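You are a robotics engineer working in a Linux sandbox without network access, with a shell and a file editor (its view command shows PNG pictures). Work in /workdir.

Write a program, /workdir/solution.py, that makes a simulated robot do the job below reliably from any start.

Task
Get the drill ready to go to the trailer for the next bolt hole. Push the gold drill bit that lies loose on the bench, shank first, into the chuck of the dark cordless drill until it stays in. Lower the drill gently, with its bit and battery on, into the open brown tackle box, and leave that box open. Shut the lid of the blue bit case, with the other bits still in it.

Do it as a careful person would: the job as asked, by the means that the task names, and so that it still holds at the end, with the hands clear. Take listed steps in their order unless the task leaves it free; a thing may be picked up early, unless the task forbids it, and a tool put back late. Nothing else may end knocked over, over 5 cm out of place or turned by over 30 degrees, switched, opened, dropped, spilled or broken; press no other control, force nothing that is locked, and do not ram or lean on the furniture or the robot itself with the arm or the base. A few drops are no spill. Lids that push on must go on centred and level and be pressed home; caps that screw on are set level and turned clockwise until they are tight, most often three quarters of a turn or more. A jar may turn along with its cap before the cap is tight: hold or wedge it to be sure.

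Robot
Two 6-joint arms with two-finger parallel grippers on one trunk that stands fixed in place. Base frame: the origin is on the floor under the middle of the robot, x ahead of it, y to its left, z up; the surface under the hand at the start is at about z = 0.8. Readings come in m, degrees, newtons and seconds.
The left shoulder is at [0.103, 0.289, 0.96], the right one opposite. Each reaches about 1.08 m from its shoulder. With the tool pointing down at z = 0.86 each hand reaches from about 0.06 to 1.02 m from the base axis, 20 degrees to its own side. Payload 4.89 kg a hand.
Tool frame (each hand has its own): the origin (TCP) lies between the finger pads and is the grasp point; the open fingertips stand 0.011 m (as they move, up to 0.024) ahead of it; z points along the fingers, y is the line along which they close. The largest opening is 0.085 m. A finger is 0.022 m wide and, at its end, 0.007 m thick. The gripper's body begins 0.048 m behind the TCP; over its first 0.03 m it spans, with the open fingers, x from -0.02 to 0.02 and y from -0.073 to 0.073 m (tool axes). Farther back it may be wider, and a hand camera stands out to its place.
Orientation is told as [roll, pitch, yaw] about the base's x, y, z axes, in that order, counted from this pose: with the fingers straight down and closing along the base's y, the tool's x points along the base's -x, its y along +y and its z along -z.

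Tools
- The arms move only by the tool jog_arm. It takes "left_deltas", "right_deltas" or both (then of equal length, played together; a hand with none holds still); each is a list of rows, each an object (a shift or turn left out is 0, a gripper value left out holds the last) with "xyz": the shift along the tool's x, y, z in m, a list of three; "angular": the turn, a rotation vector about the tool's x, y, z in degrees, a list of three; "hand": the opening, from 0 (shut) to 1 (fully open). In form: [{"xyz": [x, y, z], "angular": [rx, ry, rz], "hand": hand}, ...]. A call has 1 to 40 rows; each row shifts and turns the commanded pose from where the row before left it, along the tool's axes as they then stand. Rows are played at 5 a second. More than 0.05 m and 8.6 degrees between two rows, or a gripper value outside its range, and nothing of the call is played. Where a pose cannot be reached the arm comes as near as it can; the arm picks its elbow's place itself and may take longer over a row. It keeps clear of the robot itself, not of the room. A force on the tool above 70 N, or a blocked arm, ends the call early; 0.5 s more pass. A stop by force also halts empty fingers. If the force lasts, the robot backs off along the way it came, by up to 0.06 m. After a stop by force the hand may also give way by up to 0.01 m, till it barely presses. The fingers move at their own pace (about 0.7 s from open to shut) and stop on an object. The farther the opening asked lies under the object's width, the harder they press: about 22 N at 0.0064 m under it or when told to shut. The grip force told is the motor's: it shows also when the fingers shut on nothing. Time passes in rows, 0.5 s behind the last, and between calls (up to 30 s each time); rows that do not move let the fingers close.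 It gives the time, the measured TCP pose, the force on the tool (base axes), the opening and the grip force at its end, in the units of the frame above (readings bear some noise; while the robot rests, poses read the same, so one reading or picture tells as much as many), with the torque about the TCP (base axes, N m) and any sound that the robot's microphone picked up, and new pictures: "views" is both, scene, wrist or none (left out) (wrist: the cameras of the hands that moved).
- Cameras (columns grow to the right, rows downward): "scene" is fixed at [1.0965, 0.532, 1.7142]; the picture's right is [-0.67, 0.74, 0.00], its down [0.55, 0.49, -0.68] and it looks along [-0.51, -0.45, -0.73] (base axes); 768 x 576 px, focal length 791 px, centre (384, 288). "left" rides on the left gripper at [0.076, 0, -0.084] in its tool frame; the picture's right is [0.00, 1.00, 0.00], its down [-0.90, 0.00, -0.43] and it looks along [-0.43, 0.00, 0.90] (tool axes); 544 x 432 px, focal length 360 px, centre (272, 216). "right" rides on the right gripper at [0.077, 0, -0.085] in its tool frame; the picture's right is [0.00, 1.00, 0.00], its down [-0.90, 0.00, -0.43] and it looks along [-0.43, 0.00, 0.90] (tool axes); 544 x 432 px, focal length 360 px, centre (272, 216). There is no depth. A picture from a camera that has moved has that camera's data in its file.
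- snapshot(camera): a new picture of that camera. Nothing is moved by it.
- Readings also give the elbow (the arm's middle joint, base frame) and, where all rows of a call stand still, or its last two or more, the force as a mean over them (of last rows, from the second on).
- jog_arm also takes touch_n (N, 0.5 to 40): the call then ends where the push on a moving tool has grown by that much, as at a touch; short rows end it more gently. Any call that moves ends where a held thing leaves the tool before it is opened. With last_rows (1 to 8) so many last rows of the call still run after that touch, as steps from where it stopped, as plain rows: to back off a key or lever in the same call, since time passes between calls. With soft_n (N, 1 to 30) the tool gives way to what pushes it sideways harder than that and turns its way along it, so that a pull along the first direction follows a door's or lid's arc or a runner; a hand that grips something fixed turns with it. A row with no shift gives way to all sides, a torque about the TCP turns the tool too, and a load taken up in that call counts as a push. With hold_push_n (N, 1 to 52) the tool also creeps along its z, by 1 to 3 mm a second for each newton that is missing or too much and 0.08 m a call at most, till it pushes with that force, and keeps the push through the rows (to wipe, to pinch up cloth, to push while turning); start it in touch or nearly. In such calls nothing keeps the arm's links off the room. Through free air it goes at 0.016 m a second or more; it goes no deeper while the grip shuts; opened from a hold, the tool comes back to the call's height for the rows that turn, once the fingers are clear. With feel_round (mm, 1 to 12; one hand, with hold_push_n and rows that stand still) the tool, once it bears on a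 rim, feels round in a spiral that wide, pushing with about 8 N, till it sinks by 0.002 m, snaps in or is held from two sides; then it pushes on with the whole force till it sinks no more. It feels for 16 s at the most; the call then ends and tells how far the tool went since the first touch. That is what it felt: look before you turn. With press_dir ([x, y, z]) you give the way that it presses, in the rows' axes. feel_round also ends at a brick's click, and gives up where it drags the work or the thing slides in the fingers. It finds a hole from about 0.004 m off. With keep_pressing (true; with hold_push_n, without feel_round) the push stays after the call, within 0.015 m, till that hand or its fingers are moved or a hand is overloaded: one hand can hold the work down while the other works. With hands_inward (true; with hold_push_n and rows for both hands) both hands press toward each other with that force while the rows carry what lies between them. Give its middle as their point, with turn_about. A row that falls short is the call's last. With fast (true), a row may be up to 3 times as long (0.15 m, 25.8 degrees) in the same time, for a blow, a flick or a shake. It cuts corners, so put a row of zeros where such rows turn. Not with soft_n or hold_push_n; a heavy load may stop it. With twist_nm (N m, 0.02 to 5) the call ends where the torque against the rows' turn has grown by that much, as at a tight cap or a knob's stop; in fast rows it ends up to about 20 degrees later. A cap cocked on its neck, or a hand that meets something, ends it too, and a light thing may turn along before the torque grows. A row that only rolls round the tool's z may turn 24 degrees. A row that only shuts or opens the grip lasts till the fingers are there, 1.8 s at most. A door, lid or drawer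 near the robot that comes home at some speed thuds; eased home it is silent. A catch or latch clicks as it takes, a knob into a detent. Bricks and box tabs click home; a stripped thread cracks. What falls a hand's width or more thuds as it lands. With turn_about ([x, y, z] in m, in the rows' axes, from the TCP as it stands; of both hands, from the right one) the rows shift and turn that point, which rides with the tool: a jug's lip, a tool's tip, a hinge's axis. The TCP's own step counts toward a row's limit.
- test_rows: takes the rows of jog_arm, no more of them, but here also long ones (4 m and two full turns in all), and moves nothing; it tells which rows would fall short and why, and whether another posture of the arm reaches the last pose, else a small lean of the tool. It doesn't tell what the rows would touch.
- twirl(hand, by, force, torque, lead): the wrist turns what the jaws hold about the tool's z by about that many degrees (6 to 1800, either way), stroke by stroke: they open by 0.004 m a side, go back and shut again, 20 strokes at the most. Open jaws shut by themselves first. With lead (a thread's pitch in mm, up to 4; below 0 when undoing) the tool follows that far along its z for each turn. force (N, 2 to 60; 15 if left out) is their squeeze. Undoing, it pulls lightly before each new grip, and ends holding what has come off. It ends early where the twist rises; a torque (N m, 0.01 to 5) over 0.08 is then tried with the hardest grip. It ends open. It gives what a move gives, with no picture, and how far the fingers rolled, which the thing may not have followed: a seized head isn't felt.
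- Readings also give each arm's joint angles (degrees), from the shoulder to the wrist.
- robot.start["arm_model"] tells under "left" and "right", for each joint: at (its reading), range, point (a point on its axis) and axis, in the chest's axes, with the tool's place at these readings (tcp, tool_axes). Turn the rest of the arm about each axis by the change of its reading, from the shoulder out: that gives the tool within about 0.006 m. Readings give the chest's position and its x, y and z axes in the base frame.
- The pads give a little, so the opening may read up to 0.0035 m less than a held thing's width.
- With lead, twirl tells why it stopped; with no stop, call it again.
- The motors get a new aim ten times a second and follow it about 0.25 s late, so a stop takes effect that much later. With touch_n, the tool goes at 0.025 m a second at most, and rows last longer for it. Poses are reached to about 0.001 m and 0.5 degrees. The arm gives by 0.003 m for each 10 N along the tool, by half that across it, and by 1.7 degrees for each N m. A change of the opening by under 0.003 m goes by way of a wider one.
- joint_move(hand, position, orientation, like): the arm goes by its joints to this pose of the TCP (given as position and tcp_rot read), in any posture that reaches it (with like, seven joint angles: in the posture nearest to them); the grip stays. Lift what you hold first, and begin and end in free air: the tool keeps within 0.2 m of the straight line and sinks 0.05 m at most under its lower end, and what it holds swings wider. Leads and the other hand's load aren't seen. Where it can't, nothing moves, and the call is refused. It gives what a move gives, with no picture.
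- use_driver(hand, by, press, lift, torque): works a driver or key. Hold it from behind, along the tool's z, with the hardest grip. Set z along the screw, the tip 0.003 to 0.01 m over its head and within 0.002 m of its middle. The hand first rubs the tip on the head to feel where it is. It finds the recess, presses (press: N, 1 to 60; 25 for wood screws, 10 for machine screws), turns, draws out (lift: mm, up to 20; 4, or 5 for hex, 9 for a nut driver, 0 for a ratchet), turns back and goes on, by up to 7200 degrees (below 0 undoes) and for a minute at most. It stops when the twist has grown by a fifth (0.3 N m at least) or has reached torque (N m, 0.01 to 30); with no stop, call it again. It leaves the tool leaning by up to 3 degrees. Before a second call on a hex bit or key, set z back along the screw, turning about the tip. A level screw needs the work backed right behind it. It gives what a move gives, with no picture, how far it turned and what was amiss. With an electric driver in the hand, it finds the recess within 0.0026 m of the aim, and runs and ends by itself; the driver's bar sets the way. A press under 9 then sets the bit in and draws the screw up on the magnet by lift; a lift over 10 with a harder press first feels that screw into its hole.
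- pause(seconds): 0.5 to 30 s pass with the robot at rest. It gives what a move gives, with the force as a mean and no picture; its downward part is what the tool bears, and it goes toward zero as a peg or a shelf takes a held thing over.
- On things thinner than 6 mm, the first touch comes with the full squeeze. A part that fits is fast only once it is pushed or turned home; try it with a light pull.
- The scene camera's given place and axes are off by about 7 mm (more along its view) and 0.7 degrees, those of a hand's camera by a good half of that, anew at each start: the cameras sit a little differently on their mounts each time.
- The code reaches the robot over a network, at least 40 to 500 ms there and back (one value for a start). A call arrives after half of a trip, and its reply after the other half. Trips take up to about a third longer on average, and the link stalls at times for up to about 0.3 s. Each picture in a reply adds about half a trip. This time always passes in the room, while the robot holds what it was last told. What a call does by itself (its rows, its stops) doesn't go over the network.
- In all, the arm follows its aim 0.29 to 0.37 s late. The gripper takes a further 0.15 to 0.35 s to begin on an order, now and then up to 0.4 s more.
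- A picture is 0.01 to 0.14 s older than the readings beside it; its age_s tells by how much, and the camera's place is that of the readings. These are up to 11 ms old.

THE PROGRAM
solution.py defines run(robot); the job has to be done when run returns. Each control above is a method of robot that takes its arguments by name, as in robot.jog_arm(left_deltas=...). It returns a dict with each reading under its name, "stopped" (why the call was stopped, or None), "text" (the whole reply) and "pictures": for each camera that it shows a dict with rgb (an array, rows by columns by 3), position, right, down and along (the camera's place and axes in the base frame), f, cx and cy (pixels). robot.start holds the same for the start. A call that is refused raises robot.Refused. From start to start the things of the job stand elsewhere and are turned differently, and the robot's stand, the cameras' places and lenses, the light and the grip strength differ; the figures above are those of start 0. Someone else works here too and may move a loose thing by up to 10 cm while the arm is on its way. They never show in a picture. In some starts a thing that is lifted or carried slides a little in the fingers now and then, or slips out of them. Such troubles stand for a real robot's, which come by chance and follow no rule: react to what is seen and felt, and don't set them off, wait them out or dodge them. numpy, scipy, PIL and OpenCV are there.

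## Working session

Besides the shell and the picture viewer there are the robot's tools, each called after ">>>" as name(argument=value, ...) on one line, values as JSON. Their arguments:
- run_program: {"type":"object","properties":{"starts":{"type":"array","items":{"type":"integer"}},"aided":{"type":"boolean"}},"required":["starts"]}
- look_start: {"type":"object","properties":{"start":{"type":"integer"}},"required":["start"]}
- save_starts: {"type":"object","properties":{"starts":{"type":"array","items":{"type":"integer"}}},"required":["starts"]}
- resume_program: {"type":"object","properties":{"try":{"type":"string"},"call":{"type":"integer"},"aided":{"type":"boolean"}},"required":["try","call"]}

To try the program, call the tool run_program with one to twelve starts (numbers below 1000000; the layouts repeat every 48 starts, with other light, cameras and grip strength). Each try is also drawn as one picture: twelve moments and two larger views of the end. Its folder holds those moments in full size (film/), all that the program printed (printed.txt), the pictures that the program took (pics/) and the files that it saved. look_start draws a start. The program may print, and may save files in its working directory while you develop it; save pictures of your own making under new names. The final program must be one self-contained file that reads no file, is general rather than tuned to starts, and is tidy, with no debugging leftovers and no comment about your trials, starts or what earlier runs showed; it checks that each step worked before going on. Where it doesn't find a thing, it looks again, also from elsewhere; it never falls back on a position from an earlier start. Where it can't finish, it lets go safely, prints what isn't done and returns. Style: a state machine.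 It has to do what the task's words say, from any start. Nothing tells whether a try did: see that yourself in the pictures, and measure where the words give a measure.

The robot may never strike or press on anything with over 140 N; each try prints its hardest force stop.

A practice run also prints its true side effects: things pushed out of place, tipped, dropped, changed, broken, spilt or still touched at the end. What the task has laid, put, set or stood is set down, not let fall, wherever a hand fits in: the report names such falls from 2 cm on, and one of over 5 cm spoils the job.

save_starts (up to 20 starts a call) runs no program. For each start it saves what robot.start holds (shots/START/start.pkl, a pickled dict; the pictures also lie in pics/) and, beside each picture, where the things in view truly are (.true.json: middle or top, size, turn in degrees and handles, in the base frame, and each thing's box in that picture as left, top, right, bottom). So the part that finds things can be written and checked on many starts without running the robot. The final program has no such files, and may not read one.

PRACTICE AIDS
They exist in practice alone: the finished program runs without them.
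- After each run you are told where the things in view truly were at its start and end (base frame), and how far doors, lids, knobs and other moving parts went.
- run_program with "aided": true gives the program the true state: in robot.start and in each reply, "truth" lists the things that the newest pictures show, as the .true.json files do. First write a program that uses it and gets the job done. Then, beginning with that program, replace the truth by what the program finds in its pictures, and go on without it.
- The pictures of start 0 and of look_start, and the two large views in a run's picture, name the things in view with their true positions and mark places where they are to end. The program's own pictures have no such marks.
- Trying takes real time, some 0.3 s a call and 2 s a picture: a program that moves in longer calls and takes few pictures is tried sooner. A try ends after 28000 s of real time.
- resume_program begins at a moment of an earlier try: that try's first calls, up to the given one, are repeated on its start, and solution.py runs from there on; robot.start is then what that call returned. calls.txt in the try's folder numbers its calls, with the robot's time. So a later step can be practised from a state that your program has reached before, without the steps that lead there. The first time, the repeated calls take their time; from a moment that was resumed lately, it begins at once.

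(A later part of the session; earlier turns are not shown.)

```bash
cd /workdir; cat src/e_driver.py src/f_views.py
```

```text
# ======================================================================================
# The robot's controls, in terms of poses.
# ======================================================================================

TOUCHED = "force on the tool changed"


class Setback(Exception):
    """A step did not work out; the state machine looks again and decides anew."""


def pieces(start, poses, length, degrees):
    """Poses split into stretches of about a length or a turn."""
    steps = [max(np.divide(gap(a, b), (length, degrees))) for a, b in zip([start, *poses], poses)]
    shares = np.cumsum(steps) * np.ceil(sum(steps)) / (sum(steps) + 1e-6)
    return np.split(np.asarray(poses), 1 + np.nonzero(np.diff(shares.astype(int)))[0])


class Driver:
    """Moves the arms along poses and keeps the newest readings. `drift` corrects a hand's readings
    by what its last picture told of its pose."""

    def __init__(self, robot):
        self.robot, self.reading = robot, robot.start
        self.drift = {hand: np.eye(4) for hand in HANDS}

    def tool_as_read(self, hand):
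        angles = Rotation.from_euler("xyz", self.reading[hand + "_tcp_rot"], degrees=True)
        return pose(self.reading[hand + "_position"], angles.as_matrix() @ TOOL_DOWN)

    def tool(self, hand):
        return self.drift[hand] @ self.tool_as_read(hand)

    def opening(self, hand):
        return self.reading[hand + "_gripper_width"]

    def force(self, hand):
        """The mean force on the tool at rest."""
        self.reading = self.robot.pause(seconds=0.8)
        return np.array(self.reading[hand + "_mean force"])

    def jog(self, hand, rows, **options):
        """Plays rows; gives the reason for a stop, or None."""
        for first in range(0, len(rows), 40):
            self.reading = self.robot.jog_arm(**{hand + "_deltas": rows[first:first + 40]}, **options)
            if self.reading["stopped"]:
                return self.reading["stopped"]
        return None

    def follow(self, hand, poses, step=0.04, angle=7.5, **options):
        """Leads the tool through poses, easing in and out; gives the reason for a stop, or None."""
        track = [self.tool(hand)]
        for goal in poses:
            track.extend(line(track[-1], goal, step / 8, angle / 8))
        rows_to = np.cumsum([0] + [max(np.divide(gap(a, b), (step, angle))) for a, b in zip(track, track[1:])])
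        marks, here = [], 0.0
        while here < rows_to[-1] - 1e-6:
            here += min(1.0, 0.35 + 0.5 * here, 0.25 + 0.4 * (rows_to[-1] - here))
            marks.append(min(np.searchsorted(rows_to, here - 1e-6), len(track) - 1))
        rows = []
        for a, b in zip([0] + marks, marks):
            rows.append({"xyz": apply(inverse(track[a]), track[b][:3, 3]).tolist(),
                         "angular": turn_between(track[a], track[b]).tolist()})
        return self.jog(hand, rows + [{}], **options)

    def lead(self, hand, poses, length=0.25, **options):
        """Follows poses piece by piece, so that errors do not add up. A stop is a setback, but a touch
        only if it is felt twice: a load that shifts in the fingers gives a jolt as well."""
        track = np.vstack([line(a, b) for a, b in zip([self.tool(hand), *poses], poses)])
        for piece in pieces(self.tool(hand), track, length, 250 * length):
            stop = self.follow(hand, piece, **options)
            if stop and TOUCHED in stop:
                stop = self.follow(hand, self.rest_of(hand, piece), **options)
            if stop or np.any(np.greater(gap(self.tool(hand), piece[-1]), (0.015, 5))):
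                raise Setback(stop or f"the {hand} hand fell short")

    def rest_of(self, hand, track):
        """The part of a track that still lies ahead of a hand."""
        nearest = np.argmin([np.dot(gap(self.tool(hand), step), (1, 0.002)) for step in track])
        return track[min(nearest + 1, len(track) - 1):]

    def glide(self, hand, poses, touch_n=5):
        """Follows poses slowly through a tight place; a touch is a setback."""
        self.lead(hand, poses, 0.06, step=0.005, angle=1.5, touch_n=touch_n)

    def settle(self, hand, goal, within=0.0007):
        """Takes out what a move has left of the way to its goal."""
        for _ in range(3):
            if np.any(np.greater(gap(self.tool(hand), goal), (within, 600 * within))):
                self.glide(hand, [goal])

    def inch(self, hand, shift):
        """A small step in the base's axes; gives the mean force after it."""
        stop = self.jog(hand, [{"xyz": (shift @ self.tool(hand)[:3, :3]).tolist()}] + [{}] * 4)
        if stop:
            raise Setback(stop)
        return np.array(self.reading[hand + "_mean force"])

    def grip(self, hand, *openings):
        self.jog(hand, [{"hand": float(np.clip(opening / FULL_OPENING, 0, 1))} for opening in openings] + [{}])
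# ======================================================================================
# Pictures: their geometry, and what each pixel's colour says about the surface it shows.
# ======================================================================================

SURFACES = ("floor", "bench", "box", "case", "drill", "wood")
# For each surface: log of green, of red over green and of blue over green, then their spreads.
TINTS = np.array([(5.18, 0.032, -0.063, 0.22, 0.018, 0.022),
                  (4.76, 0.076, -0.124, 0.21, 0.026, 0.036),
                  (4.41, 0.128, -0.118, 0.23, 0.020, 0.031),
                  (4.57, -0.170, 0.010, 0.26, 0.070, 0.060),
                  (4.40, 0.001, -0.006, 0.30, 0.023, 0.038),
                  (4.81, 0.157, -0.336, 0.33, 0.013, 0.034)], np.float32)
BLACK_LEVEL = np.array([-11.9, -15.6, -2.0], np.float32)


def tints(rgb, blur):
    logs = np.log(np.maximum(cv2.GaussianBlur(rgb.astype(np.float32), (0, 0), blur) - BLACK_LEVEL, 12))
    return np.stack([logs[..., 1], logs[..., 0] - logs[..., 1], logs[..., 2] - logs[..., 1]], axis=-1)


def likelihoods(tint):
    """How well a tint suits each surface, along a new first axis."""
    return np.stack([(1 + (tint - row[:3]) ** 2 @ (0.25 / row[3:] ** 2)) ** -3.5 / row[3:].prod() for row in TINTS])


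def colour_cast(views):
    """The shift of tint under which the views of one camera suit the surfaces best."""
    seen = np.vstack([view.tint[::12, ::12][view.hidden[::12, ::12] == 0] for view in views])
    best = np.zeros(3, np.float32)
    for step in (0.018, 0.004):
        casts = [best + step * np.float32([0, a, b]) for a, b in itertools.product(range(-4, 5), repeat=2)]
        best = max(casts, key=lambda cast: np.log(likelihoods(seen - cast).sum(axis=0) + 20).sum())
    return best


def grey(rgb, blur):
    return cv2.GaussianBlur(rgb.astype(np.float32).mean(axis=2), (0, 0), blur) + 10


def sample(image, pixels):
    return map_coordinates(image, [pixels[..., 1], pixels[..., 0]], order=1, mode="nearest")


def peak_of(values, steps):
    """For each row of values, the step at the middle of its highest peak."""
    weights = np.maximum(values - 0.6 * values.max(axis=1, keepdims=True), 0) + 1e-9
    weights *= np.abs(steps - steps[values.argmax(axis=1), None]) < 3
    return weights @ steps / weights.sum(axis=1)


def corners(solid):
    frame, half, _ = solid
    return apply(frame, list(itertools.product(*[(-h, h) for h in half])))


def finger_hulls(tool, opening):
    half, tip = opening / 2, fingertip(opening)
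    rim = ((half - 0.002, tip), (half + 0.012, tip), (half - 0.002, -0.07), (half + 0.04, -0.05))
    return [apply(tool, [(x, side * y, z) for x in (-0.013, 0.0125) for y, z in rim]) for side in (-1, 1)]


def arm_hulls(hand, tool, opening):
    return finger_hulls(tool, opening) + [corners(solid) for solid in arm_blocks(hand, tool)[:-1]]


class Camera:
    """How a hand's camera sits on its tool, and its colour cast."""

    def __init__(self):
        self.mount, self.cast = CAMERA_MOUNT, np.zeros(3, np.float32)


class View:
    """A hand camera's picture. `hidden` marks where the robot itself is in the way."""

    def __init__(self, camera, picture, opening, in_the_way):
        self.camera, self.rgb = camera, np.asarray(picture["rgb"], np.uint8)
        axes = np.column_stack([picture[key] for key in ("right", "down", "along")])
        self.tool = pose(picture["position"], Rotation.from_matrix(axes).as_matrix()) @ inverse(CAMERA_MOUNT)
        self.focal, self.middle = picture["f"], np.array([picture["cx"], picture["cy"]]) - 0.5
        self.size = np.array(self.rgb.shape[1::-1])
        self.tint = tints(self.rgb, 1.0)
        self.robot_hulls = finger_hulls(self.tool, opening) + in_the_way

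    @property
    def frame(self):
        return self.tool @ self.camera.mount

    def hidden(self):
        return self.mask(self.robot_hulls)

    def shares(self):
        """For each surface, how likely each pixel is to show it."""
        likely = likelihoods(self.tint - self.camera.cast)
        likely[0] += 1
        tint = tints(self.rgb, 0.6) - self.camera.cast
        golden = np.clip((0.25 * tint[..., 0] - tint[..., 2] - 1.28) / 0.3, 0, 1)
        return dict(zip(SURFACES, likely / likely.sum(axis=0)), bit=golden)

    def project(self, points):
        """The pixels of points; those behind the camera land far outside the picture."""
        seen = apply(inverse(self.frame), points)
        return self.middle + self.focal * seen[..., :2] / np.maximum(seen[..., 2:], 1e-5)

    def shows(self, pixels, border=2):
        return np.all((pixels >= border) & (pixels <= self.size - 1 - border), axis=-1)

    def rays(self, pixels):
        flat = (np.asarray(pixels, float) - self.middle) / self.focal
        return unit(np.concatenate([flat, np.ones_like(flat[..., :1])], axis=-1) @ self.frame[:3, :3].T)

    def on_level(self, pixels, z):
        """Where the rays of pixels meet the level plane at a height."""
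        rays, origin = self.rays(pixels), self.frame[:3, 3]
        return origin + rays * (z - origin[2]) / np.minimum(rays[..., 2:], -1e-3)

    def mask(self, hulls, shrink=1):
        """The pixels that hulls cover, in the picture shrunk by a factor."""
        mask, back = np.zeros(self.size[::-1] // shrink, np.uint8), inverse(self.frame)
        for hull in hulls:
            seen = apply(back, hull)
            ahead, behind = seen[seen[:, 2] > 0.02], seen[seen[:, 2] <= 0.02]
            if len(ahead):
                share = (ahead[:, None, 2:] - 0.02) / (ahead[:, None, 2:] - behind[:, 2:])
                seen = np.vstack([ahead, (ahead[:, None] + share * (behind - ahead[:, None])).reshape(-1, 3)])
                pixels = (self.middle + 0.5 + self.focal * seen[:, :2] / seen[:, 2:]) / shrink - 0.5
                cv2.fillConvexPoly(mask, cv2.convexHull(np.round(pixels * 8).astype(np.int32)), 1, shift=3)
        return mask

    def from_above(self, images, corner, cell, size):
        """Images of this view laid onto the level plane through a corner, and the warp that does so."""
        plan = np.column_stack([(cell, 0, 0, 0), (0, cell, 0, 0), (*corner, 1)])
        lens = np.column_stack([self.focal * EX, self.focal * EY, (*self.middle, 1), np.zeros(3)])
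        warp = lens @ inverse(self.frame) @ plan
        return [cv2.warpPerspective(image, warp, size, flags=cv2.WARP_INVERSE_MAP + cv2.INTER_LINEAR)
                for image in images], warp

    def descent(self):
        """For each pixel, the sine of the angle at which its ray goes down."""
        return -self.rays(np.indices(self.size).T)[..., 2].astype(np.float32)


# ======================================================================================
# Calibration of the hand cameras.
# ======================================================================================

MOUNT_ERROR = np.array([0.003, 0.003, 0.005, 0.35, 0.35, 0.35])
STRIP_X, STRIP_Y, STRIP_Z, STRIP_ASIDE = 0.011, (0.0435, 0.04855), (-0.0262, 0.0075), -0.0007


class Calibration:
    """Finds how the cameras truly sit: from the bright strips on the open fingers, and from the
    pattern of the bench top as seen from several sides."""

    def __init__(self, cameras):
        self.cameras, self.values = list(cameras), np.zeros(12)
        self.strips, self.patterns, self.matches = [], [], []

    def add_fingers(self, views):
        """Takes in one camera's views with fully open fingers: blended, they keep the fingers and blur the rest."""
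        view, image = views[0], np.mean([np.log(grey(view.rgb, 0.8)) for view in views], axis=0)
        (inner, outer), (near, far) = STRIP_Y, STRIP_Z
        edges = ([(inner, z, -1, 0) for z in np.linspace(near + 0.003, far - 0.002, 10)]
                 + [(outer, z, 1, 0) for z in np.linspace(near + 0.003, far - 0.009, 8)]
                 + [(y, near, 0, -1) for y in np.linspace(inner + 0.0015, outer - 0.0015, 5)])
        points = apply(view.tool, [(STRIP_X, side * y + STRIP_ASIDE, z) for side in (-1, 1) for y, z, _, _ in edges])
        outward = np.array([(0, side * y, z) for side in (-1, 1) for _, _, y, z in edges]) @ view.tool[:3, :3].T
        along = np.cross(outward, view.tool[:3, 0])
        shifts = np.array(list(itertools.product(np.arange(-0.015, 0.0151, 0.001), repeat=3)))[:, None]
        inside, outside = (sample(image, view.project(points + k * outward + shifts)) for k in (-0.0012, 0.0012))
        contrast = np.minimum(inside - outside, 0.6).mean(axis=1)
        if contrast.max() > 0.25:
            spots = points + shifts[contrast.argmax()]
            pixels = view.project(spots)
            normals = unit(view.project(spots + 1e-4 * along) - pixels)[:, ::-1] * (1, -1)
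            normals *= np.sign(np.sum(normals * (view.project(spots + 1e-4 * outward) - pixels), axis=1))[:, None]
            steps = np.arange(-6.5, 6.6, 0.25)
            profiles = sample(np.exp(image), pixels[:, None] + steps[:, None] * normals[:, None])
            pixels += peak_of(profiles[:, :-4] - profiles[:, 4:], steps[2:-2])[:, None] * normals
            self.strips.append((view, points, along, pixels))

    def add_bench(self, view, bare):
        """Takes in a view, with a mask of where it shows the bare bench top."""
        (flat, valid), warp = view.from_above([np.log(grey(view.rgb, 0.6)), bare & (view.descent > 0.62)],
                                              (0.15, -0.55, BENCH_Z), 0.0015, (700, 740))
        pattern = cv2.GaussianBlur(flat, (0, 0), 1.3) - cv2.GaussianBlur(flat, (0, 0), 4)
        valid = cv2.erode(valid, np.ones((27, 27), np.uint8), borderValue=0)
        for earlier, other, also, other_warp in self.patterns[:10]:
            cells = self.same_spots(pattern, other, valid & also)
            if len(cells):
                self.matches.append((view, cv2.perspectiveTransform(cells[:, :1], warp)[:, 0],
                                     earlier, cv2.perspectiveTransform(cells[:, 1:], other_warp)[:, 0]))
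        self.patterns.append((view, pattern, valid, warp))

    @staticmethod
    def same_spots(one, other, valid):
        """Pairs of cells that show the same spot in two patterns."""
        spots = cv2.goodFeaturesToTrack(one, 40, 0.02, 14, mask=valid, blockSize=15) if valid.any() else None
        pairs = []
        for x, y in [] if spots is None else spots[:, 0].astype(int):
            likeness = cv2.matchTemplate(cv2.getRectSubPix(other, (45, 45), (int(x), int(y))),
                                         one[y - 12:y + 13, x - 12:x + 13], cv2.TM_CCOEFF_NORMED)
            _, best, _, (u, v) = cv2.minMaxLoc(likeness)
            if best > 0.75 and 0 < u < 20 and 0 < v < 20:
                near = likeness[v - 1:v + 2, u - 1:u + 2].astype(float)
                slope = np.array([near[1, 2] - near[1, 0], near[2, 1] - near[0, 1]]) / 2
                cross = (near[2, 2] + near[0, 0] - near[0, 2] - near[2, 0]) / 4
                bend = -np.array([[near[1, 2] + near[1, 0] - 2 * best, cross],
                                  [cross, near[2, 1] + near[0, 1] - 2 * best]])
                if np.linalg.eigvalsh(bend)[0] > 0.015:
                    pairs.append([(x, y), (x + u - 10, y + v - 10) + np.linalg.solve(bend, slope)])
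        return np.array(pairs, float)

    def misfits(self, values):
        for camera, own in zip(self.cameras, values.reshape(2, 6) * MOUNT_ERROR):
            camera.mount = CAMERA_MOUNT @ nudge(own)
        misfits = [0.7 * values]
        for view, points, along, pixels in self.strips:
            expected = view.project(points)
            way, off = unit(view.project(points + 1e-4 * along) - expected), pixels - expected
            misfits.append((off[:, 0] * way[:, 1] - off[:, 1] * way[:, 0]) / 0.3)
        for one, pixels, other, others in self.matches:
            apart = one.on_level(pixels, BENCH_Z) - other.on_level(others, BENCH_Z)
            misfits.append(apart[:, :2].ravel() / (0.0003 * np.sqrt(4 + len(apart))))
        return np.concatenate(misfits)

    def solve(self):
        self.values = least_squares(self.misfits, self.values, loss="soft_l1", max_nfev=25).x
        self.misfits(self.values)
```

```bash
cd /workdir; cat src/g_find.py
```

```text
# ======================================================================================
# Finding things: a coarse search by colour among voxels, then a fit of outlines to edges.
# ======================================================================================

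WORK_CORNER, WORK_SIZE = np.array([0.10, -0.60]), np.array([1.15, 1.25])
PLACE_STEPS = np.array([0.001, 0.001, 0.3, 0.5])


@dataclass(frozen=True)
class Thing:
    """A thing on the bench. `place` is (x, y, yaw), and for the case also its lid's angle;
    `rest` tells how it lies; `support` is the share of its outline that was seen."""

    kind: str
    place: tuple
    rest: int = 0
    support: float = 0.0

    @property
    def frame(self):
        return placed(self.place[:3]) @ RESTS.get(self.kind, [np.eye(4)])[self.rest]

    @property
    def hulls(self):
        own = case_hulls(self.place[3]) if self.kind == "case" else HULLS[self.kind]
        frame = self.frame
        return [apply(frame, hull) for hull in own]

    @property
    def blocks(self):
        return moved(case_blocks(self.place[3]) if self.kind == "case" else BLOCKS[self.kind], self.frame)


RESTS = {"drill": DRILL_RESTS, "bit": BIT_RESTS}
HULLS = {"wood": BOARD_HULLS, "box": BOX_HULLS, "drill": DRILL_HULLS, "bit": [BIT_HULL]}
BLOCKS = {"wood": BENCH_BLOCKS, "box": BOX_BLOCKS, "drill": DRILL_BLOCKS + [DRILL_HANDLE], "bit": [BIT_BLOCK]}
FORMS = {"wood": [Thing("wood", (0, 0, 0))], "box": [Thing("box", (0, 0, 0))],
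         "case": [Thing("case", (0, 0, 0, angle)) for angle in (112, 60, 0)],
         "drill": [Thing("drill", (0, 0, 0), rest) for rest in range(len(DRILL_RESTS))]}


def depth_in(hulls, points):
    """About how far points lie inside the union of hulls; below zero outside."""
    planes = [ConvexHull(hull).equations for hull in hulls]
    return np.max([-(points @ p[:, :3].T + p[:, 3]).max(axis=-1) for p in planes], axis=0)


def evidence(view, kind):
    """For each pixel, how much its colour speaks for and against a thing. Other things, which
    may stand in front of it, count for little."""
    shares, shown = view.shares, 1 - view.hidden
    bare = shares["floor"] + shares["bench"]
    return shares[kind] * shown, (bare + 0.3 * (1 - bare - shares[kind])) * shown


def working_end(wood, cell, size):
    """The cells of the floor plan that lie on the end of the bench where the work is done."""
    cells = np.pad(WORK_CORNER + cell * np.indices(size).T, ((0, 0), (0, 0), (0, 1)))
    return np.all(np.abs(apply(inverse(wood.frame), cells)[..., :2] - (0.25, -0.45)) < (0.40, 0.45), axis=-1)


def candidates(kind, views, wood, cell=0.01):
    """The places, best first, where a thing's shape is best filled with its colour in all views;
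    once the bench is known, only those on its working end."""
    size = tuple(np.round(WORK_SIZE / cell).astype(int).tolist())
    top = max(hull[:, 2].max() for hull in FORMS[kind][0].hulls)
    levels = BENCH_Z + 0.01 + (top - BENCH_Z) * np.array([0, 0.1, 0.22, 0.36, 0.55, 0.8])
    volume = np.zeros((len(levels), 2) + size[::-1], np.float32)
    for view in views:
        images = [cv2.GaussianBlur(image * (view.descent > 0.1), (0, 0), 2) for image in evidence(view, kind)]
        for layer, z in zip(volume, levels):
            if view.frame[2, 3] > z + 0.03:
                layer += view.from_above(images, (*WORK_CORNER, z), cell, size)[0]
    volume = (volume[:, 0] + 0.03) / (volume[:, 0] + 2 * volume[:, 1] + 0.3)
    volume *= 1 if wood is None else working_end(wood, cell, size)
    found = []
    for form in FORMS[kind]:
        reach = int(min(0.5, max(np.linalg.norm(hull[:, :2], axis=1).max() for hull in form.hulls)) / cell) + 5
        x, y = np.meshgrid(*[cell * np.arange(-reach, reach + 1)] * 2)
        depth = np.array([depth_in(form.hulls, np.dstack([x, y, np.full_like(x, z)])) for z in levels])
        within = np.hypot(x, y) < cell * reach
        inside, around = within & (depth > -0.005), within & (depth < -0.012) & (depth > -0.04)
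        kernels = (inside / inside.sum() - around / around.sum()).astype(np.float32)
        for yaw in np.arange(-180, 180, 7.5) if wood else np.arange(-90, 90, 3.0):
            spin = cv2.getRotationMatrix2D((reach, reach), -yaw, 1)
            scores = sum(cv2.filter2D(layer, -1, cv2.warpAffine(kernel, spin, x.shape), borderType=cv2.BORDER_CONSTANT)
                         for layer, kernel in zip(volume, kernels) if kernel.any())
            _, score, _, at = cv2.minMaxLoc(scores)
            found.append((score, replace(form, place=(*WORK_CORNER + cell * np.array(at), yaw, *form.place[3:]))))
    distinct = []
    for _, thing in sorted(found, key=lambda pair: -pair[0]):
        if not any(thing.rest == other.rest and thing.place[3:] == other.place[3:]
                   and np.all(np.less(gap(thing.frame, other.frame), (0.08, 25))) for other in distinct):
            distinct.append(thing)
    return distinct


def outline(view, hulls, others, spacing=5):
    """Even points on the visible outline of hulls: for each, the two corners that it lies between
    (numbered through all hulls), its share of the way, and its outward normal in the picture."""
    points = np.vstack(hulls)
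    pixels, ahead = view.project(points), apply(inverse(view.frame), points)[:, 2] > 0.03
    ends, shares, first = [np.zeros((0, 2), int)], [np.zeros(0)], 0
    for hull in hulls:
        own = first + np.nonzero(ahead[first:first + len(hull)])[0]
        ring = own[cv2.convexHull(pixels[own].astype(np.float32), returnPoints=False)[:, 0]] if len(own) > 2 else []
        for a, b in zip(ring, np.roll(ring, -1)):
            count = min(200, int(np.linalg.norm(pixels[a] - pixels[b]) / spacing + 0.6))
            ends.append(np.tile((a, b), (count, 1)))
            shares.append((np.arange(count) + 0.5) / max(count, 1))
        first += len(hull)
    ends, shares = np.vstack(ends), np.concatenate(shares)[:, None]
    spots = points[ends[:, 0]] * (1 - shares) + points[ends[:, 1]] * shares
    at = view.project(spots)
    normals = unit(pixels[ends[:, 1]] - pixels[ends[:, 0]])[:, ::-1] * (1, -1)
    keep = view.shows(at, 5) & (sample(view.mask(hulls), at + 2.5 * normals) == 0)
    keep &= sample(cv2.dilate(view.hidden, np.ones((7, 7), np.uint8)), at) == 0
    keep[keep] = ~blocked(view.frame[:3, 3], spots[keep], others)
    return ends[keep], shares[keep], at[keep], normals[keep]


def blocked(eye, points, hulls):
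    """Whether a hull stands between the eye and each point."""
    out = np.zeros(len(points), bool)
    for hull in hulls:
        planes = ConvexHull(hull).equations
        height, rate = planes[:, :3] @ eye + planes[:, 3], (points - eye) @ planes[:, :3].T + 1e-12
        enters = np.where(rate < 0, -height / rate, 0).max(axis=1, initial=0)
        out |= enters < np.where(rate > 0, -height / rate, 0.98).min(axis=1, initial=0.98)
    return out


def edges(view, share, pixels, normals, reach):
    """Along each normal, how far off a sharp edge with more of a surface inside than outside lies,
    and how plain it is, from 0 to 1."""
    steps = np.arange(-reach - 3, reach + 3.1, 0.5)
    spots = pixels[:, None] + steps[:, None] * normals[:, None]
    tint = np.stack([sample(view.tint[..., k], spots) for k in range(3)], axis=-1) * (1, 3, 3)
    sharp = np.linalg.norm(tint[:, 7:-5] - tint[:, 5:-7], axis=-1)
    own = sample(share, spots)
    drop = (own[:, :-12] + own[:, 2:-10] - own[:, 10:-2] - own[:, 12:]) / 2
    strength = sharp * np.maximum(drop + 0.1 * own[:, :-12], 0)
    nearness = 1 - 0.5 * (steps[6:-6] / reach) ** 2
    return peak_of(strength * nearness, steps[6:-6]), np.minimum(strength.max(axis=1) / 0.03, 1)


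def fit_outline(hulls_of, values, views, share_of, others=(), reaches=(14, 8, 4, 3), firmness=0.02):
    """Moves hulls, which `hulls_of` gives for values of about a millimetre's effect each, until
    their outline lies on the edges in the views. Gives the values and the share that lies on edges."""
    values, first = np.array(values, float), np.array(values, float)
    for reach in reaches:
        marks = []
        for view in views:
            ends, shares, pixels, normals = outline(view, hulls_of(values), others)
            off, plain = edges(view, share_of(view), pixels, normals, reach)
            marks.append((view, ends, shares, pixels + off[:, None] * normals, normals, plain))

        def offsets(trial):
            points = np.vstack(hulls_of(trial))
            return np.concatenate([np.sum((view.project(points[ends[:, 0]] * (1 - shares) + points[ends[:, 1]] * shares)
                                           - found) * normals, axis=1) for view, ends, shares, found, normals, _ in marks])

        off, plain = offsets(values), np.concatenate([mark[-1] for mark in marks])
        if len(off) < 12:
            return values, 0.0
        slopes = np.column_stack([offsets(values + step) - off for step in np.eye(len(values))])
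        change = np.zeros(len(values))
        for scale in np.linspace(reach, 0.25 * reach, 6):
            weighed = slopes.T * plain / (1 + ((off + slopes @ change) / scale) ** 2) ** 2
            change = -np.linalg.solve(weighed @ slopes + firmness * np.eye(len(values)),
                                      weighed @ off + firmness * (values - first))
        values = values + change
    return values, float(np.mean(plain * (np.abs(off + slopes @ change) < 2)))


def refined(thing, views, others, **options):
    steps = PLACE_STEPS[:len(thing.place)]
    values, support = fit_outline(lambda v: replace(thing, place=tuple(v * steps)).hulls, thing.place / steps,
                                  views, lambda view: view.shares[thing.kind], others, **options)
    return replace(thing, place=tuple(values * steps), support=support)


def find(kind, views, wood=None, others=(), hints=()):
    """The place of a thing whose outline best holds its colour and lies on edges in the views."""
    balances = [cv2.resize(np.subtract(*evidence(view, kind)), None, fx=0.25, fy=0.25, interpolation=cv2.INTER_AREA)
                for view in views]

    def filling(thing):
        hulls = thing.hulls
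        return sum(balance[view.mask(hulls, 4) > 0].sum() for view, balance in zip(views, balances))

    def best_filled(thing):
        best = (filling(thing), thing)
        for step in ((0.04, 0.04, 12), (0.02, 0.02, 6), (0.01, 0.01, 3)):
            moves = np.vstack([np.diag(step), -np.diag(step)])
            moves[:, :2] = moves[:, :2] @ placed(thing.place[:3])[:2, :2].T
            for _ in range(12):
                near = [replace(thing, place=(*(best[1].place[:3] + move), *thing.place[3:])) for move in moves]
                better = max([best] + [(filling(other), other) for other in near], key=lambda pair: pair[0])
                if better is best:
                    break
                best = better
        return best[1]

    rough = candidates(kind, views, wood)[:4]
    if kind in ("box", "wood"):
        rough = [best_filled(thing) for thing in rough]
    if kind == "box":
        x, y, yaw = max(rough, key=filling).place
        rough += [best_filled(Thing(kind, (x, y, yaw + quarter))) for quarter in (90, 180, 270)]
    options = [refined(thing, views, others) for thing in sorted(rough, key=filling)[-4:]] + list(hints)
    return max(options, key=lambda thing: thing.support * max(filling(thing), 1))


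def bare_bench(view, wood, hulls):
    """The pixels that show the bench top itself."""
    covered = cv2.dilate(view.mask(hulls + wood.hulls) | view.hidden, np.ones((7, 7), np.uint8))
    return view.mask([apply(wood.frame, BENCH_TOP)]) & (1 - covered)


def find_bit(views, wood, others, cell=0.002):
    """The place on the bench that looks most like a golden bar, and how much it stands out."""
    size = tuple(np.round(WORK_SIZE / cell).astype(int).tolist())
    total, weight = np.zeros((2,) + size[::-1], np.float32)
    for view in views:
        bare = (bare_bench(view, wood, others) * view.descent ** 3).astype(np.float32)
        (golden, valid), _ = view.from_above([view.shares["bit"], bare], (*WORK_CORNER, BENCH_Z + BIT_RADIUS), cell, size)
        around = cv2.GaussianBlur(golden * valid, (0, 0), 6) / (cv2.GaussianBlur(valid, (0, 0), 6) + 1e-6)
        valid /= (view.frame[2, 3] - BENCH_Z) ** 2
        total += (golden - around) * valid
        weight += valid
    golden = total / (weight + 0.05) * working_end(wood, cell, size)
    x, y = np.meshgrid(*[cell * np.arange(-46, 47)] * 2)
    found = []
    for yaw in range(0, 180, 4):
        along, across = np.abs(apply(turn(EZ, -yaw), np.dstack([x, y, 0 * x]))).transpose(2, 0, 1)[:2]
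        bar = np.clip((BIT_RADIUS - across) / cell + 0.5, 0, 1)
        inside, beyond = bar * (along < BIT_LENGTH / 2), bar * (along > BIT_LENGTH / 2 + 0.004) * (along < 0.09)
        beside = (along < BIT_LENGTH / 2) * (across > 0.007) * (across < 0.013)
        kernel = inside / inside.sum() - 0.6 * beside / beside.sum() - 0.4 * beyond / beyond.sum()
        _, score, _, at = cv2.minMaxLoc(cv2.filter2D(golden, -1, kernel.astype(np.float32)))
        found.append((score, (*WORK_CORNER + cell * np.array(at), yaw)))
    score, place = max(found)
    return Thing("bit", place), score


def fluting(view, bit, start, end):
    """How much the brightness changes along a stretch of the bit: much on its flutes, little on its shank."""
    axis = apply(bit, np.linspace(start, end, 40)[:, None] * EZ)
    across = unit(np.cross(bit[:3, 2], axis[0] - view.frame[:3, 3]))
    pixels = view.project(axis + np.linspace(-0.6, 0.6, 5)[:, None, None] * BIT_RADIUS * across)
    seen = np.log(sample(grey(view.rgb, 0.5), pixels))
    return np.abs(seen[:, 4:] - seen[:, :-4]).mean()


def shank_first(bit, views, others):
    """The bit, turned end for end if its flutes are seen where its shank should be."""
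    lead = 0.0
    for sign, stretch in ((1, (0.078, 0.110)), (-1, (0.006, 0.038))):
        spots = apply(bit.frame, np.outer(np.linspace(*stretch, 5), EZ))
        seen = [fluting(view, bit.frame, *stretch) for view in views if in_sight(view, spots, others).all()]
        lead += sign * (np.mean(seen) if seen else 0.1)
    return bit if lead >= 0 else replace(bit, place=tuple(np.add(bit.place, (0, 0, 180))))


def in_sight(view, points, others):
    pixels = view.project(points)
    return view.shows(pixels) & (sample(view.hidden, pixels) == 0) & ~blocked(view.frame[:3, 3], points, others)


def bit_sign(drill, view, others):
    """How much more golden a view is where a bit would stand out of the chuck than beside that line;
    zero if the view does not show it from the side."""
    spots = apply(drill, np.outer(np.linspace(0.015, 0.085, 16), EZ))
    across = np.cross(unit(spots[8] - view.frame[:3, 3]), drill[:3, 2])
    spots = spots[in_sight(view, spots, others)]
    if len(spots) < 8 or np.linalg.norm(across) < 0.3:
        return 0.0
    lines = spots + np.linspace(-0.02, 0.02, 21)[:, None, None] * unit(across)
    golden = sample(view.shares["bit"], view.project(lines)).mean(axis=1)
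    return np.max(golden[5:-5] - np.maximum(golden[:-10], golden[10:]))


def hole_in(view, chuck):
    """Where in the plane of the chuck's mouth a view shows its black hole, and how plainly."""
    steps = np.arange(-24, 25) * 0.0005
    middles = np.array(list(itertools.product(steps, steps, [0.001])))
    image = np.log(grey(view.rgb, 0.6))
    disc, ring = (sample(image, view.project(apply(chuck, middles[:, None] + spindle((0, inner), (0, outer)))))
                  for inner, outer in ((0.0015, 0.0035), (0.0063, 0.008)))
    ring = np.minimum(ring, np.median(ring, axis=1, keepdims=True))
    contrast = ring.mean(axis=1) - ring.std(axis=1) / 2 - disc.mean(axis=1)
    return apply(chuck, middles[contrast.argmax()]), contrast.max()


def centred_on_hole(chuck, views):
    """The chuck's pose, shifted to where the lines of sight to its hole meet; None if no view shows it."""
    axis = chuck[:3, 2]
    weight, pull = 0.05 * np.eye(3) + 0.5 * np.outer(axis, axis), np.zeros(3)
    for view in views:
        hole, contrast = hole_in(view, chuck)
        ray = unit(hole - view.frame[:3, 3])
        if contrast > 0.25 and ray @ axis < -0.35:
            across = np.eye(3) - np.outer(ray, ray)
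            weight, pull = weight + across, pull + across @ (hole - chuck[:3, 3])
    return pose(np.linalg.solve(weight, pull)) @ chuck if pull.any() else None
```

```bash
cd /workdir; cat src/h_tasks.py
```

```text
# ======================================================================================
# Grasps and places: the ways to do each step, and which of them has the most room.
# ======================================================================================

BIT_OPENING, STAND_OFF, ARMS_APART = 0.026, 0.045, 0.025
MOVE_COST = 9.0
HANDLE_MIDDLE = np.array([0, -0.109, -0.114])


def other_hand(hand):
    return HANDS[hand == "left"]


def hand_over(hand, x, y, z, yaw, pitch):
    """A tool pose for the left hand, or its mirror image for the right hand."""
    side = -INWARD[hand]
    return pose((x, side * y, z)) @ turn(EZ, side * yaw) @ turn(EY, -pitch) @ pose(rotation=TOOL_DOWN)


PARKED = {hand: hand_over(hand, 0.30, 0.44, 1.38, -42, 18) for hand in HANDS}


def raised(poses, heights, way=EZ):
    """Poses shifted by each of several distances, along a new last axis."""
    return pose(np.multiply.outer(heights, way)) @ poses[..., None, :, :]


def shortage(room):
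    """The cost of having little room."""
    return np.where(room < 0, np.inf, 6 * np.maximum(1 - room / 0.008, 0) + 2 * np.maximum(1 - room / 0.025, 0))


def least(options):
    """The cheapest of (cost, result) pairs; the result is None if none has a finite cost."""
    return min([(np.inf, None), *options], key=lambda pair: pair[0])


def cheapest(costs, check, tries=12):
    """Puts options, cheapest first, to a check that gives a further cost and a result; it tries more
    of them while none has passed. Gives the least total cost and its result."""
    best = (np.inf, None)
    for count, flat in enumerate(np.argsort(costs, axis=None)[:5 * tries]):
        index = np.unravel_index(flat, costs.shape)
        if costs[index] < best[0] - 3.5 and (count < tries or np.isinf(best[0])):
            more, result = check(*index)
            best = least([best, (costs[index] + more, result)])
    return best


def bit_grasps(bit):
    """Tool poses that pinch the lying bit, and a cost for each."""
    grasps, costs = [], []
    for (side, far), (tilt, askew), (along, off) in itertools.product(
            ((1, 0), (-1, 5)), ((0, 0), (8, 0.5), (-8, 1)), ((0.056, 0), (0.046, 0.5), (0.068, 1), (0.082, 4))):
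        spot = apply(bit, along * EZ) + (0.001 - BIT_RADIUS + PAD_HALF_WIDTH * np.sin(np.radians(abs(tilt)))) * EZ
        grasps.append(aimed(spot, -EZ, -side * bit[:3, 2]) @ turn(EY, side * tilt) @ pose(-fingertip(0.009) * EZ))
        costs.append(far + askew + off)
    return np.array(grasps), np.array(costs)


@dataclass(frozen=True)
class Grip:
    """A hold on the drill's handle: the tool's pose and the way by which it leaves, in the drill's frame;
    how far that way goes; the handle's width there, and the fingers' opening before they shut."""

    tool: np.ndarray
    way: np.ndarray
    reach: float
    width: float
    opening: float


def handle_grip(around, lean, facing, short, veer, *sizes):
    tool = around @ turn(EX, -lean) @ aimed((0, 0, 0), -EZ, -facing * EY) @ pose(-short * EZ)
    return Grip(tool, (around @ turn(EX, -veer))[:3, 2], *sizes)


FRONT_GRIP = handle_grip(pose(HANDLE_MIDDLE), 14.5, 1, 0.016, 3, 0.13, 0.044, 0.062)
GRIPS = [FRONT_GRIP] + [handle_grip(pose((0, -0.104, -0.105)) @ turn(EX, -3.6) @ turn(EY, roll),
                                    lean, facing, 0.0, lean, 0.09, 0.067, FULL_OPENING)
                        for roll in (-90, 90) for facing in (-1, 1) for lean in (8, 18)]


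@dataclass(frozen=True)
class Hold:
    """How a hand gets to the drill and takes it from a place, or leaves it there: the tool's tracks
    away from that place, empty and loaded."""

    hand: str
    grip: Grip
    drill: Thing
    empty: np.ndarray
    loaded: np.ndarray


def box_places(box, roll, pitch):
    """Places of the drill on its back in the box, by yaw and shift; its poses as it touches down there
    with a tilt from which it rights itself; and the gaps that it leaves to the walls."""
    points = np.vstack(DRILL_HULLS + [spindle((BIT_LENGTH - CHUCK_DEPTH, BIT_RADIUS))])
    lying = DRILL_RESTS[ON_BACK]
    pivot = apply(lying, HANDLE_MIDDLE) * (1, 1, 0) + BENCH_Z * EZ
    tilted = turn(EY, roll, pivot) @ turn(EX, pitch, pivot) @ lying
    tilted = pose((BOX_FLOOR - apply(tilted, points)[:, 2].min()) * EZ) @ tilted
    yaws = np.arange(0, 360, 8)
    spread = apply(turn(EZ, yaws), np.vstack([apply(lying, points), apply(tilted, points)]))[..., :2]
    low, high = spread.min(axis=1)[:, None], spread.max(axis=1)[:, None]
    shifts = np.array(list(itertools.product(np.arange(-5, 6) * 0.011, np.arange(-2, 3) * 0.012)))
    gaps = ((BOX_X - BOX_WALL, BOX_Y - BOX_WALL) - (high - low) / 2 - np.abs(shifts)).min(axis=2)
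    spots = (shifts - (low + high) / 2) @ box.frame[:2, :2].T + box.frame[:2, 3]
    places = np.dstack([spots, np.broadcast_to(box.place[2] + yaws[:, None], gaps.shape)])
    return places, placed(places) @ tilted, gaps


def lid_tracks(case):
    """Tracks of the shut fingers that come down behind the case's lid and push it shut, and a cost for each.
    The fingertips lead, keep to one spot of the lid and avoid its tab, so that its edge does not catch on them."""
    tip, tracks, costs = fingertip(0), [], []
    arc = [apply(case_lid(angle), (0.12, 0, 0.005)) - PAD_HALF_WIDTH * EX for angle in np.linspace(case.place[3], 0, 17)]
    behind = apply(case_lid(case.place[3]), (0.16, 0, 0.03))[0] - PAD_HALF_WIDTH
    start = np.array([min(behind, arc[0][0]), 0, arc[0][2]]) + 0.015 * EZ * (case.place[3] < 85)
    spots = np.array([start + 0.08 * EZ, start + 0.04 * EZ, start, *arc])
    for (aside, off), (lean, askew), (lead, blunt), facing in itertools.product(
            ((0.052, 0), (-0.052, 0), (0, 3)), ((0, 0), (20, 1), (-20, 1)), ((26, 0), (13, 2), (0, 5)), (1, -1)):
        higher = 0.00015 * abs(lean) + PAD_HALF_WIDTH * np.sin(np.radians(lead))
        tools = aimed(spots + (0, aside, higher), -(turn(EX, lean) @ turn(EY, -lead))[:3, 2], facing * EX)
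        tracks.append(case.frame @ tools @ pose(-tip * EZ))
        costs.append(off + askew + blunt)
    return np.array(tracks), np.array(costs)


@dataclass(frozen=True)
class Scene:
    """The things as last seen. `bit` is None while no loose bit is seen;
    `fitted` tells whether it stands in the chuck; `mishaps` lists hands and where they came to grief."""

    wood: Thing
    box: Thing
    case: Thing
    drill: Thing
    bit: Thing = None
    fitted: bool = False
    mishaps: tuple = ()

    def drill_blocks(self, drill):
        return drill.blocks + moved([BIT_BLOCK] * self.fitted, drill.frame @ SEATED)

    def drill_spheres(self, frame=np.eye(4)):
        return carried(np.vstack([DRILL_SPHERES] + [carried(BIT_SPHERES, SEATED)] * self.fitted), frame)

    def space(self, hand, opening, other=None, skip=(), extra=(), low=False, touched=(), load=()):
        """The room for one arm, with the other one parked or at a given pose. With `low`, the fingers
        and the load may meet the bench top."""
        partner = other_hand(hand)
        top, *blocks = self.wood.blocks + self.box.blocks + list(extra)
        blocks += grown(arm_blocks(partner, PARKED[partner] if other is None else other), ARMS_APART)
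        blocks += [] if "case" in skip else self.case.blocks
        blocks += [] if "drill" in skip else self.drill_blocks(self.drill)
        return Space(hand, blocks + [top] * (not low), opening, load, [top] * low + list(touched),
                     [tool for whose, tool in self.mishaps if whose == hand])

    def best_insertion(self, hand, held, start):
        """The cost and the tool pose that holds the bit's end in the chuck's mouth, for a hand that comes from a pose."""
        tools = self.drill.frame @ turn(EZ, np.arange(0, 360, 10)) @ inverse(held)
        track = raised(tools, [-CHUCK_DEPTH - 0.004, 0, STAND_OFF], self.drill.frame[:3, 2])
        track = np.concatenate([track, track[:, :1] @ pose(-0.045 * EZ)], axis=1)
        travel = np.abs(joints_for(hand, tools) - joints_for(hand, start[None])).max(axis=1)
        costs = shortage(self.space(hand, BIT_OPENING).room_at(track).min(axis=1)) + np.nan_to_num(travel / 90) ** 2
        return costs.min(), tools[costs.argmin()]

    def best_bit_grasp(self):
        """The cost, and the hand and its track up from the lying bit, such that it can be put into the chuck."""
        if self.bit is None:
            return np.inf, None
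        grasps, own = bit_grasps(self.bit.frame)
        spaces = [self.space(hand, BIT_OPENING, low=True) for hand in HANDS]

        def check(h, k):
            cost, _ = self.best_insertion(HANDS[h], inverse(grasps[k]) @ self.bit.frame, grasps[k])
            track, room = spaces[h].escape(grasps[k] @ pose(-0.02 * EZ), EZ, 0.06 * np.isfinite(cost))
            return cost + shortage(room) / 2, (HANDS[h], np.array([grasps[k], *track]))

        return cheapest(own + np.array([shortage(space.room_at(grasps)) for space in spaces]), check, tries=30)

    def best_bit_place(self, hand, held):
        """The track up from a free place on the bench where a hand can lay the bit down; None if there is none."""
        grid = np.array(list(itertools.product(np.arange(0.08, 0.4, 0.04), np.arange(-0.5, -0.05, 0.04), range(0, 360, 30))))
        tracks = raised(self.wood.frame @ placed(grid) @ BIT_RESTS[0] @ inverse(held), np.arange(5) * 0.025)
        room = self.space(hand, BIT_OPENING, low=True, load=carried(BIT_SPHERES, held)).room_at(tracks).min(axis=1)
        costs = shortage(room - 0.01) + 4 * np.linalg.norm(tracks[:, 0, :2, 3] - self.drill.frame[:2, 3], axis=1)
        costs[self.in_box(tracks[:, 0], (0, 0, 0))] = np.inf
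        return tracks[costs.argmin()] if np.isfinite(costs.min()) else None

    def handling_costs(self, hand, grip, frames):
        """Rough costs of holding the drill at poses."""
        nose = self.drill_spheres(inverse(grip.tool))[[0, -2, -1] if self.fitted else [0]]
        space = self.space(hand, grip.opening, skip=["drill"], low=True, load=nose)
        afar = joints_for(hand, frames @ pose(grip.reach * grip.way) @ grip.tool)
        return shortage(np.where(np.isnan(afar).any(axis=1), -1, space.room_at(frames @ grip.tool)))

    def hold(self, hand, grip, drill, frame=None):
        """The cost and the tracks of taking or leaving the drill; `frame` is its pose in the hand there."""
        tool, inside = (drill.frame if frame is None else frame) @ grip.tool, self.in_box(drill.frame)
        slim = grown(self.drill_blocks(drill), -0.009 if frame is None else -0.014)
        empty, room = self.space(hand, grip.opening, skip=["drill"], extra=slim, low=True).escape(
            tool, drill.frame[:3, :3] @ grip.way, grip.reach + 0.07 * inside)
        load = self.drill_spheres(inverse(grip.tool)) - (0, 0, 0, 0.014 * (drill is self.drill))
        loaded, more = self.space(hand, grip.width, skip=["drill"], low=True, load=load).escape(
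            tool, EZ, 0.21 if inside else 0.06)
        return shortage(min(room, more)), Hold(hand, grip, drill, empty, loaded)

    def in_box(self, frames, point=HANDLE_MIDDLE):
        """Whether a point of a thing, as a rule the drill's handle, is in the box at poses."""
        return np.all(np.abs(apply(inverse(self.box.frame) @ frames, point)[..., :2]) < (BOX_X, BOX_Y), axis=-1)

    def best_stowing(self, hand, grip=FRONT_GRIP):
        """The cost and the hold of leaving the drill in the box."""
        costs, options = [], []
        for roll, pitch in itertools.product((0, 7, -7, 13, -13, 18, -18), (0, 4, -4, 8, -8)):
            places, frames, gaps = box_places(self.box, roll, pitch)
            cost = np.where(gaps > 0.008, (roll / 6) ** 2 + (pitch / 3) ** 2 + np.maximum(0.024 - gaps, 0) * 300, np.inf)
            tried = cost < min(costs, default=np.inf) + 6
            cost[tried] += self.handling_costs(hand, grip, frames[tried])
            cost[~tried] = np.inf
            for yaw, shift in enumerate(cost.argmin(axis=1)):
                costs.append(cost[yaw, shift])
                options.append((Thing("drill", tuple(places[yaw, shift])), frames[yaw, shift]))
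        return cheapest(np.array(costs), lambda k: self.hold(hand, grip, *options[k]))

    def bench_places(self, rest):
        """Free places for the drill on the near part of the bench, and a cost for each. A loose bit
        that is not seen is taken to lie under the drill."""
        grid = list(itertools.product(np.arange(0.05, 0.42, 0.045), np.arange(-0.52, -0.05, 0.045), range(0, 360, 20)))
        frames = self.wood.frame @ placed(grid) @ pose(-apply(DRILL_RESTS[rest], HANDLE_MIDDLE) * (1, 1, 0))
        own = self.drill_spheres()
        spheres = apply(frames @ DRILL_RESTS[rest], own[:, :3])
        along = apply(inverse(self.wood.frame), spheres[:, spheres[0, :, 2] < BENCH_Z + 0.05])[..., 0]
        others = self.wood.blocks[1:] + self.case.blocks + self.box.blocks
        if not self.fitted:
            others += grown(self.drill.blocks, 0.02) if self.bit is None else grown(self.bit.blocks, 0.01)
        room = sphere_gaps(spheres, own[:, 3], others).min(axis=1) - 0.01
        free = (room > 0) & (along.min(axis=1) > 0.025) & (along.max(axis=1) < 0.45) & ~self.in_box(frames @ DRILL_RESTS[rest])
        yaws = np.degrees(np.arctan2(frames[:, 1, 0], frames[:, 0, 0]))
        drills = [Thing("drill", tuple(place), rest) for place in np.column_stack([frames[:, :2, 3], yaws])[free]]
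        return drills, 3 * np.maximum(1 - room[free] / 0.05, 0)

    def takes(self):
        """For each hand and grip with which the drill can be taken where it lies, the cost and the hold."""
        takes = [self.hold(hand, grip, self.drill) for hand in HANDS for grip in GRIPS]
        return [(cost, hold) for cost, hold in takes if np.isfinite(cost)]

    def best_restaging(self, takes, stowing):
        """The cost of moving the drill on the bench and doing the rest from there, and the two holds of
        that move. A drill that lies on its side is first stood upright, from where it can be laid on its back."""
        rest = ON_BACK if self.drill.rest in (ON_BACK, UPRIGHT) else UPRIGHT
        takes = [(cost, take) for cost, take in takes if rest == UPRIGHT or take.grip is FRONT_GRIP]
        drills, crowded = self.bench_places(rest)
        if not drills or not takes:
            return np.inf, None
        frames = np.array([drill.frame for drill in drills])
        later = replace(self, fitted=self.fitted or rest == ON_BACK)
        onward = np.array([later.handling_costs(hand, FRONT_GRIP, frames) + (stowing[hand][0] if rest == ON_BACK else 0)
                           for hand in HANDS])
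        usable = np.isfinite(onward).any(axis=0)
        costs = np.full((len(takes), len(drills)), np.inf)
        for row, (cost, take) in zip(costs, takes):
            row[usable] = MOVE_COST + cost + self.handling_costs(take.hand, take.grip, frames[usable])

        def check(k, place):
            take, drill = takes[k][1], drills[place]
            cost, leave = self.hold(take.hand, take.grip, drill)
            if np.isfinite(cost):
                cost += later.hold(HANDS[onward[:, place].argmin()], FRONT_GRIP, drill)[0] / 2
            if np.isfinite(cost) and rest == ON_BACK and self.bit is not None:
                cost += replace(self, drill=drill).best_bit_grasp()[0]
            return cost, (take, leave)

        return cheapest(costs + crowded + onward.min(axis=0), check)

    def stowings(self):
        return {hand: replace(self, fitted=True).best_stowing(hand) for hand in HANDS}

    def best_leaving(self, take, bench_only):
        """The hold of leaving the drill that is already in the hand: in the box, else on the bench."""
        stowing = self.stowings()
        ready = self.fitted and self.drill.rest == ON_BACK and not bench_only
        return least([stowing[take.hand]] * ready + [(50, self.hold(take.hand, take.grip, self.drill)[1])]
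                     + [(cost, move[1]) for cost, move in [self.best_restaging([(0, take)], stowing)] if move])[1]

    def best_move(self):
        """The two holds of the drill's next move, or None if the bit should be fitted first or nothing can be done."""
        fitted, stowing = replace(self, fitted=True), self.stowings()
        best = (np.inf, None)
        if self.drill.rest == ON_BACK:
            best = least([(cost + stowing[take.hand][0], (take, stowing[take.hand][1])) for cost, take in fitted.takes()])
            if not self.fitted:
                best = (best[0] + self.best_bit_grasp()[0], None)
        if best[0] > MOVE_COST + least(stowing.values())[0] + 6:
            best = least([best, self.best_restaging(self.takes(), stowing)])
        return best[1]
```

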